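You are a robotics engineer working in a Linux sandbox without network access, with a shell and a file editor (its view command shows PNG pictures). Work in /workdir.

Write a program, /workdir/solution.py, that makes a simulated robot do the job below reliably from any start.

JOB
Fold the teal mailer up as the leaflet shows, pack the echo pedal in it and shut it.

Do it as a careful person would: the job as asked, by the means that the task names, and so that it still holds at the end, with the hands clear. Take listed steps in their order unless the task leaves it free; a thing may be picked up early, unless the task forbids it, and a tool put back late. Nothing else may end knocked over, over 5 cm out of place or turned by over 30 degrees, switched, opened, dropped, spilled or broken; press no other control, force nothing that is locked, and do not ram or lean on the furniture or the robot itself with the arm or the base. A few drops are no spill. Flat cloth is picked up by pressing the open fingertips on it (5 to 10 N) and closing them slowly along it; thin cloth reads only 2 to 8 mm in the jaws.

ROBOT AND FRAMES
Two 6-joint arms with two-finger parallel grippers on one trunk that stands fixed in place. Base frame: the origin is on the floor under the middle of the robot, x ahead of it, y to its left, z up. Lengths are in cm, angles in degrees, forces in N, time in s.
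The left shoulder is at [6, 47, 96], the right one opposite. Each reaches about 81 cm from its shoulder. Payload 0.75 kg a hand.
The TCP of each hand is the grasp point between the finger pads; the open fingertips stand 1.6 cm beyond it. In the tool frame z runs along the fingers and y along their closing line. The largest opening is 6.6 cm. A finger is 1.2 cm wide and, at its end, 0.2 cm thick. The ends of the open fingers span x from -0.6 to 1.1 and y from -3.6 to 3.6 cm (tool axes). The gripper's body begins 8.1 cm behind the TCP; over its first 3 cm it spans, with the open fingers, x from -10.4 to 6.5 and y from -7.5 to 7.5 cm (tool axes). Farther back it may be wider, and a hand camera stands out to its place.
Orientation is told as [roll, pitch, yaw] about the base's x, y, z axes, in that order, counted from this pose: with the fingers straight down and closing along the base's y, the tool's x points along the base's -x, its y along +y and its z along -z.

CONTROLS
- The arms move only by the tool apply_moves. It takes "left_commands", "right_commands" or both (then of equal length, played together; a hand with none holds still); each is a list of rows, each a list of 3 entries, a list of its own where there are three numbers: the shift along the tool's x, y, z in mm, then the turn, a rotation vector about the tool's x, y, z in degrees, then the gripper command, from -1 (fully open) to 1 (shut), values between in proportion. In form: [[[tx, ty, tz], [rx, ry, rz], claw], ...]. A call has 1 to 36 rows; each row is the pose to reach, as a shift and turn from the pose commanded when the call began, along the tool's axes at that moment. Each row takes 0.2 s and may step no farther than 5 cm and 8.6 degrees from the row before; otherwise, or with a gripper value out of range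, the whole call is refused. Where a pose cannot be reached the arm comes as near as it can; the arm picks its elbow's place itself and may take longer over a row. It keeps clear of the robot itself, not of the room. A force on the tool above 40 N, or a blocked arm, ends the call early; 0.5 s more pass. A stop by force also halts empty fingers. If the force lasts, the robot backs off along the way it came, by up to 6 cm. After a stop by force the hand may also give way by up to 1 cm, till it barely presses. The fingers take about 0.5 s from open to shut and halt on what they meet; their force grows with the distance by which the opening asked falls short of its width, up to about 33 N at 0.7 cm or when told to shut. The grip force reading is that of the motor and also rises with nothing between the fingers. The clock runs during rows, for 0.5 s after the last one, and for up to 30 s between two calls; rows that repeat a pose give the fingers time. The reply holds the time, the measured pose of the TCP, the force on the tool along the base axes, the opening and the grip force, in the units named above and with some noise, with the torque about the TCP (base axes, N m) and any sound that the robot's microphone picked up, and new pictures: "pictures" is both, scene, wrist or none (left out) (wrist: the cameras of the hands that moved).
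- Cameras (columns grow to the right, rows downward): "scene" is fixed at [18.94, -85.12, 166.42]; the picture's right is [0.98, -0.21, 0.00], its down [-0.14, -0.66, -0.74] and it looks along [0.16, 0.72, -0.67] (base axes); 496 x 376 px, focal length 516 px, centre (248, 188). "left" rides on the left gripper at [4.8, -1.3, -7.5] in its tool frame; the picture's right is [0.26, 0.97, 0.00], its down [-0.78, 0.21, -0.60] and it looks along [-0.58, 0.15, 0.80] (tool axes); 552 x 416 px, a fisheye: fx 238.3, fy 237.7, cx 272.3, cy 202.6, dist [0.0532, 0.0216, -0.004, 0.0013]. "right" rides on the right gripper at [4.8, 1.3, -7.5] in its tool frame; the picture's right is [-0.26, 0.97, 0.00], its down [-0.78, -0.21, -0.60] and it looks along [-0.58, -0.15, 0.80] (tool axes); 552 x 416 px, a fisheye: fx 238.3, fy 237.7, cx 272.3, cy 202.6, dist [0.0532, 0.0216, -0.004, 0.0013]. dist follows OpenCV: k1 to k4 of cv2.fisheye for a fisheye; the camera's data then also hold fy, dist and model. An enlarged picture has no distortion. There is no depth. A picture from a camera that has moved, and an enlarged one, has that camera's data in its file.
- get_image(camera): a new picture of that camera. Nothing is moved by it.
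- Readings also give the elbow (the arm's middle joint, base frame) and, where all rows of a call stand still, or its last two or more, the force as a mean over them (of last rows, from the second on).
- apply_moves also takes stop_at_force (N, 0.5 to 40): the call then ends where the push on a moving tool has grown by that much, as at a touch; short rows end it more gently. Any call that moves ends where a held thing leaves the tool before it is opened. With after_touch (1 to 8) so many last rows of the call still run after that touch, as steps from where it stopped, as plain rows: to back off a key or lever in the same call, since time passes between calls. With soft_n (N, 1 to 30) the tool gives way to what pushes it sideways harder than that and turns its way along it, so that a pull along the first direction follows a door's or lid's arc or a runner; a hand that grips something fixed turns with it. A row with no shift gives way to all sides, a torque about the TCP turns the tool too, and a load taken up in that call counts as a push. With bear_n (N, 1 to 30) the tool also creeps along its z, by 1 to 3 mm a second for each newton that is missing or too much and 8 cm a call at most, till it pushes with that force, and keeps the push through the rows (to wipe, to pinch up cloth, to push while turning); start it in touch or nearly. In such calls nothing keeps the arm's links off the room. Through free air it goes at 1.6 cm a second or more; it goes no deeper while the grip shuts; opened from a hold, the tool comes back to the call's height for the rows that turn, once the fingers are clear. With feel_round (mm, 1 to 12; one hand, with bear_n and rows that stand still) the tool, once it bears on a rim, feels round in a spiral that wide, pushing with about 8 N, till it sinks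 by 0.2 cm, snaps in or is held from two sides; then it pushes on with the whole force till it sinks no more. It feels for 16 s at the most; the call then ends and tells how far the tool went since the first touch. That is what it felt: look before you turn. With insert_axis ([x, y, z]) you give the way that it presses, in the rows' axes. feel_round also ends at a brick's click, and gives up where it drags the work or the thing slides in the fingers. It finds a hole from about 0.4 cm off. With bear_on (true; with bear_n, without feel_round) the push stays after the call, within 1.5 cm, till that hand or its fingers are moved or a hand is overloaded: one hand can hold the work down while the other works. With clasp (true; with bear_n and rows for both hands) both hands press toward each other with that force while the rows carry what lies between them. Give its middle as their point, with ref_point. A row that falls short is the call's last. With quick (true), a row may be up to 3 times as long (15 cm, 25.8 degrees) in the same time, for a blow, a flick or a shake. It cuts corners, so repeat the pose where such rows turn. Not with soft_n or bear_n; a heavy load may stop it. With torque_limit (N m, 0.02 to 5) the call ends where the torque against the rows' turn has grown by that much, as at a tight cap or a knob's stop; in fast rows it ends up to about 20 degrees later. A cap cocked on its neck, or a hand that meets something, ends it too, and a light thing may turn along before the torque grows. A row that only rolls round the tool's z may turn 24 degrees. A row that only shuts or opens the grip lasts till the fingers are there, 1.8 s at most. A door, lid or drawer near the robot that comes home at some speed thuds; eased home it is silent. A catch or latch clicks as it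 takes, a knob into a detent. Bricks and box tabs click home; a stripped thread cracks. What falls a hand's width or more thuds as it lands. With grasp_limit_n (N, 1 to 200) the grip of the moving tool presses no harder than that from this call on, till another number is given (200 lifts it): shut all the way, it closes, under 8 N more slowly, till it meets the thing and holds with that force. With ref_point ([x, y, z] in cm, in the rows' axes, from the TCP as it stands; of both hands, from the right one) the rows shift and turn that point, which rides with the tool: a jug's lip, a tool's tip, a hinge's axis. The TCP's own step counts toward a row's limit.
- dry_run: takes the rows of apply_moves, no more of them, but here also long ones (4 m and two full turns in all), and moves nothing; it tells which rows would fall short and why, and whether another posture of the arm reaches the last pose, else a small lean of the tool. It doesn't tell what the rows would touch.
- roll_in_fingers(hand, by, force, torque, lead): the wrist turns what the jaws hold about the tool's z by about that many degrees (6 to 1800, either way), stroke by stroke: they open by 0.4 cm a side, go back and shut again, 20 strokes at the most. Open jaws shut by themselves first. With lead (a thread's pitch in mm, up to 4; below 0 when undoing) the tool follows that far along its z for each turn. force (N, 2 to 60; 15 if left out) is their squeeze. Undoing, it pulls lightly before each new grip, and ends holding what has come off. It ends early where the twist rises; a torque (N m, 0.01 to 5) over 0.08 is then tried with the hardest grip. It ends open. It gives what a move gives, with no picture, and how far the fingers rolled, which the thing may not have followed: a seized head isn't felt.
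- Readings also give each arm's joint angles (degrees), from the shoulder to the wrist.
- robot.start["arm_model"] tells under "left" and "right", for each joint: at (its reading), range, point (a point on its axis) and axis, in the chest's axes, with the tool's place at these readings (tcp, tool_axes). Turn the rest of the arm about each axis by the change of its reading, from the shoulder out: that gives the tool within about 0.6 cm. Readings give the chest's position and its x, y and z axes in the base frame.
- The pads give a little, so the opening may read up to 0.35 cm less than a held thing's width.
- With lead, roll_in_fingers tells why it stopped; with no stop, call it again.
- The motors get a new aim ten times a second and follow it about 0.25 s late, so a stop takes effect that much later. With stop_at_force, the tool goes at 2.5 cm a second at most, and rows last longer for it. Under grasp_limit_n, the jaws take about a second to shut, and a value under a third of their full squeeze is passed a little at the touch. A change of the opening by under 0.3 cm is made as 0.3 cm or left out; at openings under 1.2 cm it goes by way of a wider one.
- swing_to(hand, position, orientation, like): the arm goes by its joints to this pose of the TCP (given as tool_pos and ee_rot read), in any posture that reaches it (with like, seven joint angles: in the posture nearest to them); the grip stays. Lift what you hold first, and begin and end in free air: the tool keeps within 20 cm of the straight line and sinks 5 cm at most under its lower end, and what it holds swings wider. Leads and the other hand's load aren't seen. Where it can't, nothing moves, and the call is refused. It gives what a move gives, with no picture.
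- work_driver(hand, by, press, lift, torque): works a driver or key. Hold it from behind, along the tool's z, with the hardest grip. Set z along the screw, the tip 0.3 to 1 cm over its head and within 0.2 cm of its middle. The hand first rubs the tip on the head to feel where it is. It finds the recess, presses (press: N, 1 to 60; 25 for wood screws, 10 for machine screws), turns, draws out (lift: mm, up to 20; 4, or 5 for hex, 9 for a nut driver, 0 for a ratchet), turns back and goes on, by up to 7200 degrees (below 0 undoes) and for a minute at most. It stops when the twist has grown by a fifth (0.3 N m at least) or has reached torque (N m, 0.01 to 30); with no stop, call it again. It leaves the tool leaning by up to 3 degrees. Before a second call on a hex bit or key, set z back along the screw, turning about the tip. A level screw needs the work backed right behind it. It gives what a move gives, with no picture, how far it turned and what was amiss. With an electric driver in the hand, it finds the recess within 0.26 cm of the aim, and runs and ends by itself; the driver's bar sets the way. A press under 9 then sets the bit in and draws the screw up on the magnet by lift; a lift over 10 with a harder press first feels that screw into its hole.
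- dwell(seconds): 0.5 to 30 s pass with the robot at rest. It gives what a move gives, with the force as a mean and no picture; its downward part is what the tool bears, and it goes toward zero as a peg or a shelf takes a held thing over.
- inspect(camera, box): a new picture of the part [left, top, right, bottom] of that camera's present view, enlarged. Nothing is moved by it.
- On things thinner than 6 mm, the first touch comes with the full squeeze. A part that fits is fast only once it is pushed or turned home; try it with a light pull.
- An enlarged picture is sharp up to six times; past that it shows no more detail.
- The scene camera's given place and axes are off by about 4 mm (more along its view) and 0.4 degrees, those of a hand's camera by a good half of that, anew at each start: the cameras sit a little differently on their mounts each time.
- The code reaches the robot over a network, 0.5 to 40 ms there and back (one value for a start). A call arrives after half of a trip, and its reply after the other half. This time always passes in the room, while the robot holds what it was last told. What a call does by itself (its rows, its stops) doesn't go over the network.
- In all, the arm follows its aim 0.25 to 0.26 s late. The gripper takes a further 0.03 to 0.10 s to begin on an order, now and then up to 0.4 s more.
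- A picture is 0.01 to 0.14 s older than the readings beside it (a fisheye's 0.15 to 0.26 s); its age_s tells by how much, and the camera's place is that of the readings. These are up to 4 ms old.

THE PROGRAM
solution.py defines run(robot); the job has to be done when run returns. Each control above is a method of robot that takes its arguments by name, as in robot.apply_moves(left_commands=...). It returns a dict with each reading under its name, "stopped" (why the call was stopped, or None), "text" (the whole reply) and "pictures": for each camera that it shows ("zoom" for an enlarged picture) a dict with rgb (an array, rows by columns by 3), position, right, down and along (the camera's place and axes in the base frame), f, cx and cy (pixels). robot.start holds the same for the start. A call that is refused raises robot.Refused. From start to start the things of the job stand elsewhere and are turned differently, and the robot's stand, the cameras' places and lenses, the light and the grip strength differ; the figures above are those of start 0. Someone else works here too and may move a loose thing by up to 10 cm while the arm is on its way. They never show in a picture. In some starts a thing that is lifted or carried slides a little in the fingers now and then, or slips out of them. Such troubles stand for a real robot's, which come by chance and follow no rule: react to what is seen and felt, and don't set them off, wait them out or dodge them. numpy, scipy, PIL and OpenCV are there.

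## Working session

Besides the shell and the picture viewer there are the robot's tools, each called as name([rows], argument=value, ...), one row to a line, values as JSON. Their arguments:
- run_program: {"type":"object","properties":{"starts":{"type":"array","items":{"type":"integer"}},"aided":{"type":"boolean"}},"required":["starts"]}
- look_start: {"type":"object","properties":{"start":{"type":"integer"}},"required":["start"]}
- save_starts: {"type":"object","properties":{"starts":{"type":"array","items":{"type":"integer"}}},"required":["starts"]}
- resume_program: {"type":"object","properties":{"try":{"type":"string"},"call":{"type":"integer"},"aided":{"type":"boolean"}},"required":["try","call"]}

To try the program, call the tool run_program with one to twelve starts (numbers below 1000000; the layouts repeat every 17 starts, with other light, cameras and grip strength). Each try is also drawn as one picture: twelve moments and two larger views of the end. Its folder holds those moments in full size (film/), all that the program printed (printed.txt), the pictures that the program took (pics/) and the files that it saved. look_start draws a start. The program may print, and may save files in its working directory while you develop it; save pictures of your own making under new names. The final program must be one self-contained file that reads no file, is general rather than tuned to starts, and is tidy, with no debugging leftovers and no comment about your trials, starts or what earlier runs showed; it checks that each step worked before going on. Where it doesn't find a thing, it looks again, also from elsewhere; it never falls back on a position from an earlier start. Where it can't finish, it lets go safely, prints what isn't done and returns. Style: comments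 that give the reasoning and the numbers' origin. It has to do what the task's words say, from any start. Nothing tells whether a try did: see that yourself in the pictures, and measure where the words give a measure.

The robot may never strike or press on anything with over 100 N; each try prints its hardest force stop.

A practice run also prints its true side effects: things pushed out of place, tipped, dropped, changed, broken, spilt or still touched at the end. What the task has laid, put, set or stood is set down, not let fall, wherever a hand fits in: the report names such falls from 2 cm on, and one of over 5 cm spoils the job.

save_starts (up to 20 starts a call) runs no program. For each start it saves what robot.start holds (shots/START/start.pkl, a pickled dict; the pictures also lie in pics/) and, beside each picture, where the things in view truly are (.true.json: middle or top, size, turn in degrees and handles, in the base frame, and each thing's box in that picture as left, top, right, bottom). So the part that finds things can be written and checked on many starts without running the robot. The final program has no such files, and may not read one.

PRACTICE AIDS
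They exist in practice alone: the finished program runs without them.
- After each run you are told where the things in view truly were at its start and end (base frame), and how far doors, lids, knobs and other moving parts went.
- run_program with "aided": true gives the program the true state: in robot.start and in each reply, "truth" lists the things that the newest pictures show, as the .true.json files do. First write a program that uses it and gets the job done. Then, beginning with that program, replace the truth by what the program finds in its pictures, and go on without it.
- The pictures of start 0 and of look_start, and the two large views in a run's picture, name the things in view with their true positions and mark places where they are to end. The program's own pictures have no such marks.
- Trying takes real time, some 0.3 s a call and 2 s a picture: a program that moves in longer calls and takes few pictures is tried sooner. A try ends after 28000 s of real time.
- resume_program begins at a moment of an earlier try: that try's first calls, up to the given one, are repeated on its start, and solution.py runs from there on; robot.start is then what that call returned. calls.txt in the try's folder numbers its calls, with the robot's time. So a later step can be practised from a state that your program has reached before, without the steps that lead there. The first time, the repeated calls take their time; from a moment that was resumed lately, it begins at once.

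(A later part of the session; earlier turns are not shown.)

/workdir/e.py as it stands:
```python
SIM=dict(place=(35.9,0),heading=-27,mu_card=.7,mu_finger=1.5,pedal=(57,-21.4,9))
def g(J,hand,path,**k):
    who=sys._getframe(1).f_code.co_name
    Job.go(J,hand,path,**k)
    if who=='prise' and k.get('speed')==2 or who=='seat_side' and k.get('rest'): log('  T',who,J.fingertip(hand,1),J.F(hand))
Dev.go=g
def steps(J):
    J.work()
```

run_program(starts=[20259,20407,20370,13800], aided=true)

```text
start 20259: the program ran to its end; ended at 655 s after 407 calls; force stops 0; side effects: none; picture: runs/049_start20259/film.png
truly, at the start (base frame, cm): teal mailer middle [34.1, -3.5, 74.1], turned -79.0 degrees; echo pedal middle [60.2, -23.5, 76.1], turned 91.0 degrees; teal mailer inside top [34.5, -3.4, 74.3], turned -79.0 degrees; teal mailer left outer wall middle [31.8, 8.9, 74.1], turned to -0.0 degrees (shut 90.0, open 0.0); teal mailer left wall top middle [31.2, 11.9, 74.1], turned to 0.0 degrees (shut 90.0, open 0.0); teal mailer left inner wall middle [30.6, 14.9, 74.1], turned to 0.0 degrees (shut 90.0, open 0.0); teal mailer left back ear middle [40.2, 10.0, 74.1], turned to 0.0 degrees (shut 90.0, open 0.0); teal mailer left front ear middle [23.5, 6.8, 74.1], turned to -0.0 degrees (shut 90.0, open 0.0); teal mailer back wall middle [42.6, -1.9, 74.1], turned to -0.0 degrees (shut 90.0, open 0.0); teal mailer left lid wing middle [49.1, 10.2, 74.1], turned to 0.0 degrees (shut 90.0, open 0.0); teal mailer front wall middle [25.6, -5.1, 74.1], turned to 0.0 degrees (shut 90.0, open 0.0); teal mailer lid middle [50.9, -0.3, 74.1], turned to -0.0 degrees (shut 90.0, open 0.0); teal mailer right inner wall middle [37.5, -21.9, 74.1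], turned to 0.0 degrees (shut 90.0, open 0.0); teal mailer right wall top middle [37.0, -18.9, 74.1], turned to 0.0 degrees (shut 90.0, open 0.0); teal mailer right front ear middle [27.9, -16.9, 74.1], turned to -0.0 degrees (shut 90.0, open 0.0); teal mailer right outer wall middle [36.4, -15.9, 74.1], turned to -0.0 degrees (shut 90.0, open 0.0)
truly, at the end (base frame, cm): teal mailer right wall top middle [35.0, -7.0, 79.6], turned to 92.5 degrees (shut 90.0, open 0.0); teal mailer left wall top middle [35.9, 12.1, 79.7], turned to 82.0 degrees (shut 90.0, open 0.0); teal mailer right lid wing middle [35.0, -6.1, 77.4], turned to 90.9 degrees (shut 90.0, open 0.0); teal mailer right outer wall middle [35.0, -7.3, 76.9], turned to 89.5 degrees (shut 90.0, open 0.0); teal mailer left lid wing middle [35.8, 11.3, 77.4], turned to 89.3 degrees (shut 90.0, open 0.0); teal mailer right inner wall middle [35.1, -6.6, 76.9], turned to 86.8 degrees (shut 90.0, open 0.0); teal mailer left outer wall middle [35.9, 12.4, 76.9], turned to 89.5 degrees (shut 90.0, open 0.0); teal mailer left inner wall middle [35.9, 11.7, 77.0], turned to 97.1 degrees (shut 90.0, open 0.0); teal mailer lid middle [35.5, 2.6, 79.4], turned to 90.9 degrees (shut 90.0, open 0.0); teal mailer front wall middle [29.5, 2.8, 76.9], turned to 89.0 degrees (shut 90.0, open 0.0); teal mailer tuck flap middle [29.8, 2.8, 76.8], turned to 88.6 degrees (shut 90.0, open 0.0); teal mailer back wall middle [41.3, 2.3, 76.9], turned to 91.4 degrees (shut 90.0, open 0.0); mailer leaflet middle [73.8, 3.1, 87.3], turned -80.0 degrees
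truly, parts that move: teal mailer left outer wall turns from 90 (shut) to 0 (open) degrees: -0 at the start, -0.1 to 90.4 on the way, 89.5 at the end; teal mailer left wall top turns from 90 (shut) to 0 (open) degrees: 0 at the start, 0 to 83.4 on the way, 82 at the end; teal mailer left inner wall turns from 90 (shut) to 0 (open) degrees: 0 at the start, 0 to 111.3 on the way, 97.1 at the end; teal mailer left back ear turns from 90 (shut) to 0 (open) degrees: 0 at the start, -18.9 to 152.4 on the way, 89.5 at the end; teal mailer left front ear turns from 90 (shut) to 0 (open) degrees: -0 at the start, -19.6 to 146.8 on the way, 89.5 at the end; teal mailer back wall turns from 90 (shut) to 0 (open) degrees: -0 at the start, -0 to 141.6 on the way, 91.4 at the end; teal mailer left lid wing turns from 90 (shut) to 0 (open) degrees: 0 at the start, 0 to 154.8 on the way, 89.3 at the end; teal mailer front wall turns from 90 (shut) to 0 (open) degrees: 0 at the start, 0 to 141.7 on the way, 89 at the end
DONE 18

start 20407: the program ran to its end; ended at 661 s after 407 calls; force stops 0; side effects: none; picture: runs/049_start20407/film.png
truly, at the start (base frame, cm): teal mailer middle [31.0, -0.5, 74.1], turned -85.0 degrees; echo pedal middle [52.3, -21.7, 76.1], turned -93.0 degrees; teal mailer inside top [31.4, -0.4, 74.3], turned -85.0 degrees; teal mailer left back ear middle [38.5, 12.3, 74.1], turned to 0.0 degrees (shut 90.0, open 0.0); teal mailer left outer wall middle [29.9, 12.1, 74.1], turned to -0.0 degrees (shut 90.0, open 0.0); teal mailer left wall top middle [29.7, 15.2, 74.1], turned to 0.0 degrees (shut 90.0, open 0.0); teal mailer right inner wall middle [32.5, -19.1, 74.1], turned to 0.0 degrees (shut 90.0, open 0.0);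 teal mailer back wall middle [39.6, 0.2, 74.1], turned to -0.0 degrees (shut 90.0, open 0.0); teal mailer right wall top middle [32.3, -16.1, 74.1], turned to 0.0 degrees (shut 90.0, open 0.0); teal mailer left inner wall middle [29.4, 18.2, 74.1], turned to 0.0 degrees (shut 90.0, open 0.0); teal mailer right back ear middle [40.5, -11.8, 74.1], turned to 0.0 degrees (shut 90.0, open 0.0); teal mailer right outer wall middle [32.0, -13.0, 74.1], turned to -0.0 degrees (shut 90.0, open 0.0); teal mailer left lid wing middle [47.3, 11.6, 74.1], turned to 0.0 degrees (shut 90.0, open 0.0); teal mailer left front ear middle [21.5, 10.9, 74.1], turned to -0.0 degrees (shut 90.0, open 0.0); teal mailer lid middle [48.1, 0.9, 74.1], turned to -0.0 degrees (shut 90.0, open 0.0); teal mailer front wall middle [22.4, -1.2, 74.1], turned to 0.0 degrees (shut 90.0, open 0.0)
truly, at the end (base frame, cm): teal mailer right wall top middle [33.9, -8.0, 79.6], turned to 92.7 degrees (shut 90.0, open 0.0); teal mailer left wall top middle [35.0, 11.0, 79.7], turned to 88.4 degrees (shut 90.0, open 0.0); teal mailer right lid wing middle [33.9, -7.1, 77.4], turned to 90.2 degrees (shut 90.0, open 0.0); teal mailer right outer wall middle [33.9, -8.3, 76.9], turned to 89.5 degrees (shut 90.0, open 0.0); teal mailer right inner wall middle [33.9, -7.6, 76.9], turned to 86.5 degrees (shut 90.0, open 0.0); teal mailer left lid wing middle [34.9, 10.3, 77.4], turned to 88.9 degrees (shut 90.0, open 0.0); teal mailer left outer wall middle [35.0, 11.4, 76.9], turned to 89.5 degrees (shut 90.0, open 0.0); teal mailer left inner wall middle [35.0, 10.7, 77.0], turned to 90.8 degrees (shut 90.0, open 0.0); teal mailer lid middle [34.5, 1.5, 79.4], turned to 90.9 degrees (shut 90.0, open 0.0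); teal mailer front wall middle [28.5, 1.9, 76.9], turned to 89.0 degrees (shut 90.0, open 0.0); teal mailer tuck flap middle [28.8, 1.8, 76.8], turned to 88.7 degrees (shut 90.0, open 0.0); teal mailer back wall middle [40.3, 1.2, 76.9], turned to 91.4 degrees (shut 90.0, open 0.0)
truly, parts that move: teal mailer left back ear turns from 90 (shut) to 0 (open) degrees: 0 at the start, -20 to 151.5 on the way, 89.5 at the end; teal mailer left outer wall turns from 90 (shut) to 0 (open) degrees: -0 at the start, -0.1 to 90.5 on the way, 89.5 at the end; teal mailer left wall top turns from 90 (shut) to 0 (open) degrees: 0 at the start, 0 to 94.3 on the way, 88.4 at the end; teal mailer right inner wall turns from 90 (shut) to 0 (open) degrees: 0 at the start, -0.1 to 109.4 on the way, 86.5 at the end; teal mailer back wall turns from 90 (shut) to 0 (open) degrees: -0 at the start, -0 to 142.9 on the way, 91.4 at the end; teal mailer right wall top turns from 90 (shut) to 0 (open) degrees: 0 at the start, -0.1 to 96.6 on the way, 92.7 at the end; teal mailer left inner wall turns from 90 (shut) to 0 (open) degrees: 0 at the start, 0 to 108 on the way, 90.8 at the end; teal mailer right back ear turns from 90 (shut) to 0 (open) degrees: 0 at the start, -14.6 to 151.7 on the way, 89.5 at the end
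DONE 18

start 20370: the program ran to its end; ended at 641 s after 396 calls; force stops 0; side effects: none; picture: runs/049_start20370/film.png
truly, at the start (base frame, cm): teal mailer middle [30.9, 4.0, 74.1], turned -69.0 degrees; echo pedal middle [60.3, -23.7, 76.1], turned 88.0 degrees; teal mailer inside top [31.3, 4.2, 74.3], turned -69.0 degrees; teal mailer right inner wall middle [37.5, -13.5, 74.1], turned to 0.0 degrees (shut 90.0, open 0.0); teal mailer right wall top middle [36.4, -10.6, 74.1], turned to 0.0 degrees (shut 90.0, open 0.0); teal mailer right outer wall middle [35.3, -7.7, 74.1], turned to -0.0 degrees (shut 90.0, open 0.0); teal mailer right front ear middle [27.2, -10.3, 74.1], turned to -0.0 degrees (shut 90.0, open 0.0); teal mailer right back ear middle [43.1, -4.3, 74.1], turned to 0.0 degrees (shut 90.0, open 0.0); teal mailer left back ear middle [34.6, 18.4, 74.1], turned to 0.0 degrees (shut 90.0, open 0.0); teal mailer left outer wall middle [26.4, 15.8, 74.1], turned to -0.0 degrees (shut 90.0, open 0.0); teal mailer left wall top middle [25.3, 18.7, 74.1], turned to 0.0 degrees (shut 90.0, open 0.0); teal mailer back wall middle [39.0, 7.1, 74.1], turned to -0.0 degrees (shut 90.0, open 0.0); teal mailer left inner wall middle [24.3, 21.5, 74.1], turned to 0.0 degrees (shut 90.0, open 0.0); teal mailer left lid wing middle [43.3, 20.2, 74.1], turned to 0.0 degrees (shut 90.0, open 0.0); teal mailer left front ear middle [18.6, 12.3, 74.1], turned to -0.0 degrees (shut 90.0, open 0.0); teal mailer lid middle [46.9, 10.1, 74.1], turned to -0.0 degrees (shut 90.0, open 0.0)
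truly, at the end (base frame, cm): teal mailer right wall top middle [34.3, -6.8, 79.6], turned to 92.7 degrees (shut 90.0, open 0.0); teal mailer left wall top middle [36.2, 12.1, 79.7], turned to 89.1 degrees (shut 90.0, open 0.0); teal mailer right lid wing middle [34.4, -5.9, 77.4], turned to 93.7 degrees (shut 90.0, open 0.0); teal mailer right outer wall middle [34.3, -7.1, 76.9], turned to 89.5 degrees (shut 90.0, open 0.0); teal mailer right inner wall middle [34.3, -6.4, 76.9], turned to 86.6 degrees (shut 90.0, open 0.0); teal mailer left lid wing middle [36.1, 11.4, 77.4], turned to 88.9 degrees (shut 90.0, open 0.0); teal mailer left outer wall middle [36.3, 12.5, 76.9], turned to 89.5 degrees (shut 90.0, open 0.0); teal mailer left inner wall middle [36.2, 11.8, 77.0], turned to 90.2 degrees (shut 90.0, open 0.0); teal mailer lid middle [35.3, 2.7, 79.4], turned to 90.9 degrees (shut 90.0, open 0.0); teal mailer front wall middle [29.4, 3.3, 76.9], turned to 89.0 degrees (shut 90.0, open 0.0); teal mailer tuck flap middle [29.7, 3.2, 76.8], turned to 88.7 degrees (shut 90.0, open 0.0); teal mailer back wall middle [41.1, 2.1, 76.9], turned to 91.4 degrees (shut 90.0, open 0.0); mailer leaflet middle [74.2, 9.8, 87.3], turned -90.0 degrees
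truly, parts that move: teal mailer right inner wall turns from 90 (shut) to 0 (open) degrees: 0 at the start, -0.1 to 111.2 on the way, 86.6 at the end; teal mailer right wall top turns from 90 (shut) to 0 (open) degrees: 0 at the start, -0.1 to 97.5 on the way, 92.7 at the end; teal mailer right outer wall turns from 90 (shut) to 0 (open) degrees: -0 at the start, -0.1 to 90.4 on the way, 89.5 at the end; teal mailer right front ear turns from 90 (shut) to 0 (open) degrees: -0 at the start, -18 to 152.1 on the way, 89.5 at the end; teal mailer right back ear turns from 90 (shut) to 0 (open) degrees: 0 at the start, -19.1 to 155.6 on the way, 89.5 at the end; teal mailer left back ear turns from 90 (shut) to 0 (open) degrees: 0 at the start, -23 to 147.9 on the way, 89.5 at the end; teal mailer left outer wall turns from 90 (shut) to 0 (open) degrees: -0 at the start, -0.1 to 90.5 on the way, 89.5 at the end; teal mailer left wall top turns from 90 (shut) to 0 (open) degrees: 0 at the start, 0 to 94.6 on the way, 89.1 at the end
DONE 17

start 13800: the program ran to its end; ended at 669 s after 407 calls; force stops 0; side effects: none; picture: runs/049_start13800/film.png
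truly, at the start (base frame, cm): teal mailer middle [29.5, -0.3, 74.1], turned -74.0 degrees; echo pedal middle [52.4, -23.7, 76.1], turned 79.0 degrees; teal mailer inside top [29.9, -0.2, 74.3], turned -74.0 degrees; teal mailer left back ear middle [34.4, 13.6, 74.1], turned to 0.0 degrees (shut 90.0, open 0.0); teal mailer left outer wall middle [26.1, 11.8, 74.1], turned to -0.0 degrees (shut 90.0, open 0.0); teal mailer left wall top middle [25.2, 14.7, 74.1], turned to 0.0 degrees (shut 90.0, open 0.0); teal mailer back wall middle [37.9, 2.1, 74.1], turned to -0.0 degrees (shut 90.0, open 0.0); teal mailer left lid wing middle [43.2, 14.7, 74.1], turned to 0.0 degrees (shut 90.0, open 0.0); teal mailer left inner wall middle [24.4, 17.7, 74.1], turned to 0.0 degrees (shut 90.0, open 0.0); teal mailer lid middle [46.0, 4.4, 74.1], turned to -0.0 degrees (shut 90.0, open 0.0); teal mailer left front ear middle [18.0, 8.9, 74.1], turned to -0.0 degrees (shut 90.0, open 0.0); teal mailer front wall middle [21.3, -2.7, 74.1], turned to 0.0 degrees (shut 90.0, open 0.0); teal mailer right inner wall middle [34.7, -18.3, 74.1], turned to 0.0 degrees (shut 90.0, open 0.0); teal mailer tuck flap middle [53.8, 6.7, 74.1], turned to -0.0 degrees (shut 90.0, open 0.0); teal mailer right back ear middle [41.1, -9.6, 74.1], turned to 0.0 degrees (shut 90.0, open 0.0); teal mailer right lid wing middle [49.1, -5.8, 74.1], turned to 0.0 degrees (shut 90.0, open 0.0)
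truly, at the end (base frame, cm): teal mailer right wall top middle [33.4, -7.1, 79.6], turned to 92.3 degrees (shut 90.0, open 0.0); teal mailer left wall top middle [34.4, 11.9, 79.7], turned to 89.5 degrees (shut 90.0, open 0.0); teal mailer right lid wing middle [33.4, -6.2, 77.4], turned to 92.3 degrees (shut 90.0, open 0.0); teal mailer right outer wall middle [33.4, -7.5, 76.9], turned to 89.5 degrees (shut 90.0, open 0.0); teal mailer right inner wall middle [33.4, -6.8, 76.9], turned to 86.9 degrees (shut 90.0, open 0.0); teal mailer left lid wing middle [34.3, 11.0, 77.4], turned to 90.6 degrees (shut 90.0, open 0.0); teal mailer left outer wall middle [34.4, 12.2, 76.9], turned to 89.5 degrees (shut 90.0, open 0.0); teal mailer left inner wall middle [34.3, 11.5, 77.0], turned to 89.8 degrees (shut 90.0, open 0.0); teal mailer lid middle [33.9, 2.4, 79.4], turned to 90.9 degrees (shut 90.0, open 0.0); teal mailer front wall middle [27.9, 2.7, 76.9], turned to 89.0 degrees (shut 90.0, open 0.0); teal mailer tuck flap middle [28.2, 2.7, 76.8], turned to 88.6 degrees (shut 90.0, open 0.0); teal mailer back wall middle [39.7, 2.1, 76.9], turned to 91.4 degrees (shut 90.0, open 0.0)
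truly, parts that move: teal mailer left back ear turns from 90 (shut) to 0 (open) degrees: 0 at the start, -19.6 to 147.6 on the way, 89.5 at the end; teal mailer left outer wall turns from 90 (shut) to 0 (open) degrees: -0 at the start, -0.1 to 90.5 on the way, 89.5 at the end; teal mailer left wall top turns from 90 (shut) to 0 (open) degrees: 0 at the start, 0 to 96.6 on the way, 89.5 at the end; teal mailer back wall turns from 90 (shut) to 0 (open) degrees: -0 at the start, -0 to 142.2 on the way, 91.4 at the end; teal mailer left lid wing turns from 90 (shut) to 0 (open) degrees: 0 at the start, 0 to 157.1 on the way, 90.6 at the end; teal mailer left inner wall turns from 90 (shut) to 0 (open) degrees: 0 at the start, 0 to 110.5 on the way, 89.8 at the end; teal mailer lid turns from 90 (shut) to 0 (open) degrees: -0 at the start, -3.8 to 90.9 on the way, 90.9 at the end; teal mailer left front ear turns from 90 (shut) to 0 (open) degrees: -0 at the start, -20.7 to 150 on the way, 89.5 at the end
DONE 18
```

```bash
cd /workdir; for d in runs/049_*; do echo $d; grep -E " T |STOP|heard|pressed| up |slid" $d/notes.txt | sed 's/  */ /g' | cut -c1-70 | tr '\n' '|'; echo; done
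```

```text
runs/049_start13800
 T prise [ 8.29 16.29 0.37] [-5 8 12]| 50 up l.be39 l[0.5 1. 0.2]F[-7 14 9] w6.59| T prise [-8.5 16.25 0.36] [-12 7 15]| 94 up l.fe49 w6.59| heard 246 click, click| 247 slid l.W80 l.I100 w0.90| T seat_side [-1.57 9.14 6.24] [-2 3 17]| 251 pressed back84 l.W88 l.I91 w0.00| T seat_side [-1.57 8.97 6. ] [-2 2 16]| 255 pressed l.W90 l.I89 w0.00| heard 284 click, click| 285 slid r.W81 r.I100 w0.90| T seat_side [-1.53 -9.29 6.11] [-2 -5 16]| 289 pressed r.W94 r.I86 w0.00| T seat_side [-1.62 -9.05 5.89] [-1 -2 18]| 293 pressed w0.00|
runs/049_start20259
 T prise [ 8.25 16.17 0.28] [-3 2 4]| 50 up [32.5 4.2 h2] l.be38 l[0.6 1.1 0.1]F[-1 12 8] w6.60| T prise [-8.35 16.15 0.28] [0 3 6]| 94 up l.fe52 w6.60| 247 slid [36.2 3.0 h-2] l.W74 l.I107 w0.87| heard 250 click, click| T seat_side [-1.6 9.18 6.06] [ 2 -2 17]| 251 pressed back84 l.W82 l.I97 w0.00| T seat_side [-1.77 8.96 5.45] [ 2 -4 7]| 255 pressed w0.00| heard 284 click, click| 285 slid r.W82 r.I99 w0.87| T seat_side [-1.58 -9.25 6.2 ] [-2 -2 18]| 289 pressed r.W88 r.I91 w0.00| T seat_side [-1.63 -9.03 6.13] [-2 2 18]| 293 pressed r.W94 r.I86 w0.00|
runs/049_start20370
 T prise [ 8.14 16.07 0.33] [-5 4 10]| 50 up l.be38 l[0.6 1.1 0.1]F[-1 11 6] w6.61| T prise [-8.6 16.36 0.33] [-8 4 8]| 94 up l.fe50 w6.61| 247 slid l.W77 l.I104 w0.85| heard 248 click, click| T seat_side [-1.45 9.31 6.11] [-2 3 16]| 251 pressed l.W90 l.I91 w0.00| T seat_side [-1.61 9.04 5.9 ] [-2 2 15]| 255 pressed w0.00| heard 284 click, click| 285 slid r.W80 r.I100 w0.86| T seat_side [-1.42 -9.22 6.14] [-2 -4 13]| 289 pressed r.W94 r.I86 w0.00| T seat_side [-1.61 -8.94 5.39] [ 5 9 10]| 293 pressed w0.00|
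runs/049_start20407
 T prise [ 8.33 16.28 0.32] [-5 5 7]| 50 up l.be38 l[0.5 1. 0.1]F[-4 11 6] w6.59| T prise [-8.28 16.38 0.35] [-4 2 4]| 94 up l.fe48 w6.59| 247 slid l.W73 w0.86| heard 250 click, click| T seat_side [-1.55 9.26 6.12] [-2 0 17]| 251 pressed l.W86 l.I93 w0.00| T seat_side [-1.62 9.15 6.07] [-3 4 16]| 255 pressed back84 l.W89 l.I90 w0.00| heard 284 click, click| 285 slid r.W80 r.I100 w0.86| T seat_side [-1.64 -9.24 5.98] [-2 -3 15]| 289 pressed r.W94 r.I86 w0.00| T seat_side [-1.62 -9.15 5.8 ] [ 0 0 14]| 293 pressed w0.00|
```

```bash
cd /workdir && ls && cat build.py && wc -l src/*.py
```

```text
build.py
cal.pkl
cal1.py
cal2.py
cal3.py
cal4.py
cal5.py
dry.py
e.py
ed.py
geo.py
ls.sh
m1.png
m2.png
mx.sh
pics
ps.py
q1.py
q2.py
q3.py
rp.py
runs
s1.py
s2.py
shots
sim.py
solution.py
src
start0
t1.py
t10.py
t11.py
t12.py
t13.py
t14.py
t15.py
t16.py
t17.py
t18.py
t19.py
t2.py
t20.py
t21.py
t22.py
t23.py
t24.py
t25.py
t26.py
t27.py
t28.py
t3.py
t4.py
t5.py
t6.py
t7.py
t8.py
t9.py
tl.py
vd.py
import glob,sys,re
s=''.join(open(f).read() for f in sorted(glob.glob('/workdir/src/[a-z]_*.py')))
if 'final' in sys.argv: s=re.sub(r'(?m)^ *self\.(note|log|begin)\(.*\n','',s)
else: s+=open('/workdir/src/dev.py').read()+open('/workdir/e.py').read()
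open('/workdir/solution.py','w').write(s); compile(s,'solution.py','exec')
    75 src/a_geom.py
   216 src/b_arm.py
   144 src/c_mailer.py
   231 src/d_see.py
   133 src/d_sef.py
    52 src/d_seg.py
   122 src/dev.py
   610 src/e_job.py
   170 src/f_plan.py
    24 src/kin0.py
    85 src/lib0.py
    44 src/model0.py
  1906 total
```

```bash
cd /workdir && diff -ru /tmp/src_044 src | head -150
```

```text
diff -ru /tmp/src_044/dev.py src/dev.py
--- /tmp/src_044/dev.py	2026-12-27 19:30:06.867193400 +0000
+++ src/dev.py	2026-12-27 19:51:13.046866485 +0000
@@ -23,7 +23,7 @@
         a=min(range(-30,175,8),key=cost); ang[par]=min(np.arange(a-5,a+5.1,1.),key=cost); seen.append(par)
     m=Mailer([0,0,0],0,ang); A=[];B=[]
     for n in seen:
-        if 'teal mailer '+TN[n] in T and all(a in seen for a in ancestors(n)[1:]):
+        if 'teal mailer '+TN[n] in T and all(a in seen for a in creases_to_base(n)[1:]):
             pv=PANELS[n].pivot.copy()
             if 'ear' in n: pv[0]=8.73*(1 if 'back' in n else -1)
             if 'wing' in n: pv[0]=16.99
diff -ru /tmp/src_044/e_job.py src/e_job.py
--- /tmp/src_044/e_job.py	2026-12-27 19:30:06.866917927 +0000
+++ src/e_job.py	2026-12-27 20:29:56.334898360 +0000
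@@ -182,8 +182,9 @@
             return self.pose(hand, point, axes, MAX_OPEN, 1)
         self.travel({hand: at(edge - 1.2 * inward + 5 * UP)})
         self.go(hand, [at(edge - 1.2 * inward + 1.2 * UP)])
-        # The edge is thinner than the arm is exact, so the table's height is felt just outside it.
-        self.go(hand, [at(edge - 1.2 * inward - 0.5 * UP)], speed=3)
+        # The edge is thinner than the arm is exact, so the table's height is felt just outside it. The leaning
+        # fingertip touches with its corner, 0.3 cm early, and the 0.4 cm that are left make a light push.
+        self.go(hand, [at(edge - 1.2 * inward - 0.1 * UP)], speed=2)
         low = (self.fingertip(hand, 1)[2] - 0.2) * UP
         self.log("table", hand, low[2] + 0.2)
         # The path lies about 1 cm inside the edge, which at the arm's stiffness makes a push of some 15 N.
@@ -327,13 +328,15 @@
         self.go(hand, [astride(1.0, 1.3, 0, 3), astride(1.0, 2.5), astride(7.5, 2.5)])
 
     def seat_side(self, hand):
-        """Press on the inner edge of the wall's top, 5.8 cm high, so that the tabs go all the way home."""
-        def top(z, press=0.0):
-            return self.pose(hand, (-1.5, SIDE[hand] * 9.25, z), lean(hand, 0, -15), push=-press * UP)
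-        self.travel({hand: top(8)})
-        self.go(hand, [top(6.3), top(5.8, 12)], speed=4, rest=3)
-        self.note("pressed", hand)
-        self.go(hand, [top(6.0), top(10)])
+        """Press on the wall's top, 5.8 cm high, so that the tabs go all the way home. The push tells most just at the
+        top's inner edge (v = 9.0). The arm is less exact than that, so it is given there and a little short of it."""
+        def top(v, z, press=0.0):
+            return self.pose(hand, (-1.5, SIDE[hand] * v, z), lean(hand, 0, -15), push=-press * UP)
+        for v in (9.25, 9.0):
+            self.travel({hand: top(v, 8)})
+            self.go(hand, [top(v, 6.3), top(v, 5.8, 15)], speed=4, rest=3)
+            self.note("pressed", hand)
+            self.go(hand, [top(v, 6.0), top(v, 10)])
 
     def fold_side(self, hand):
         """The other hand holds the front wall upright throughout, so that its ear stops the side wall at 90 degrees."""
```

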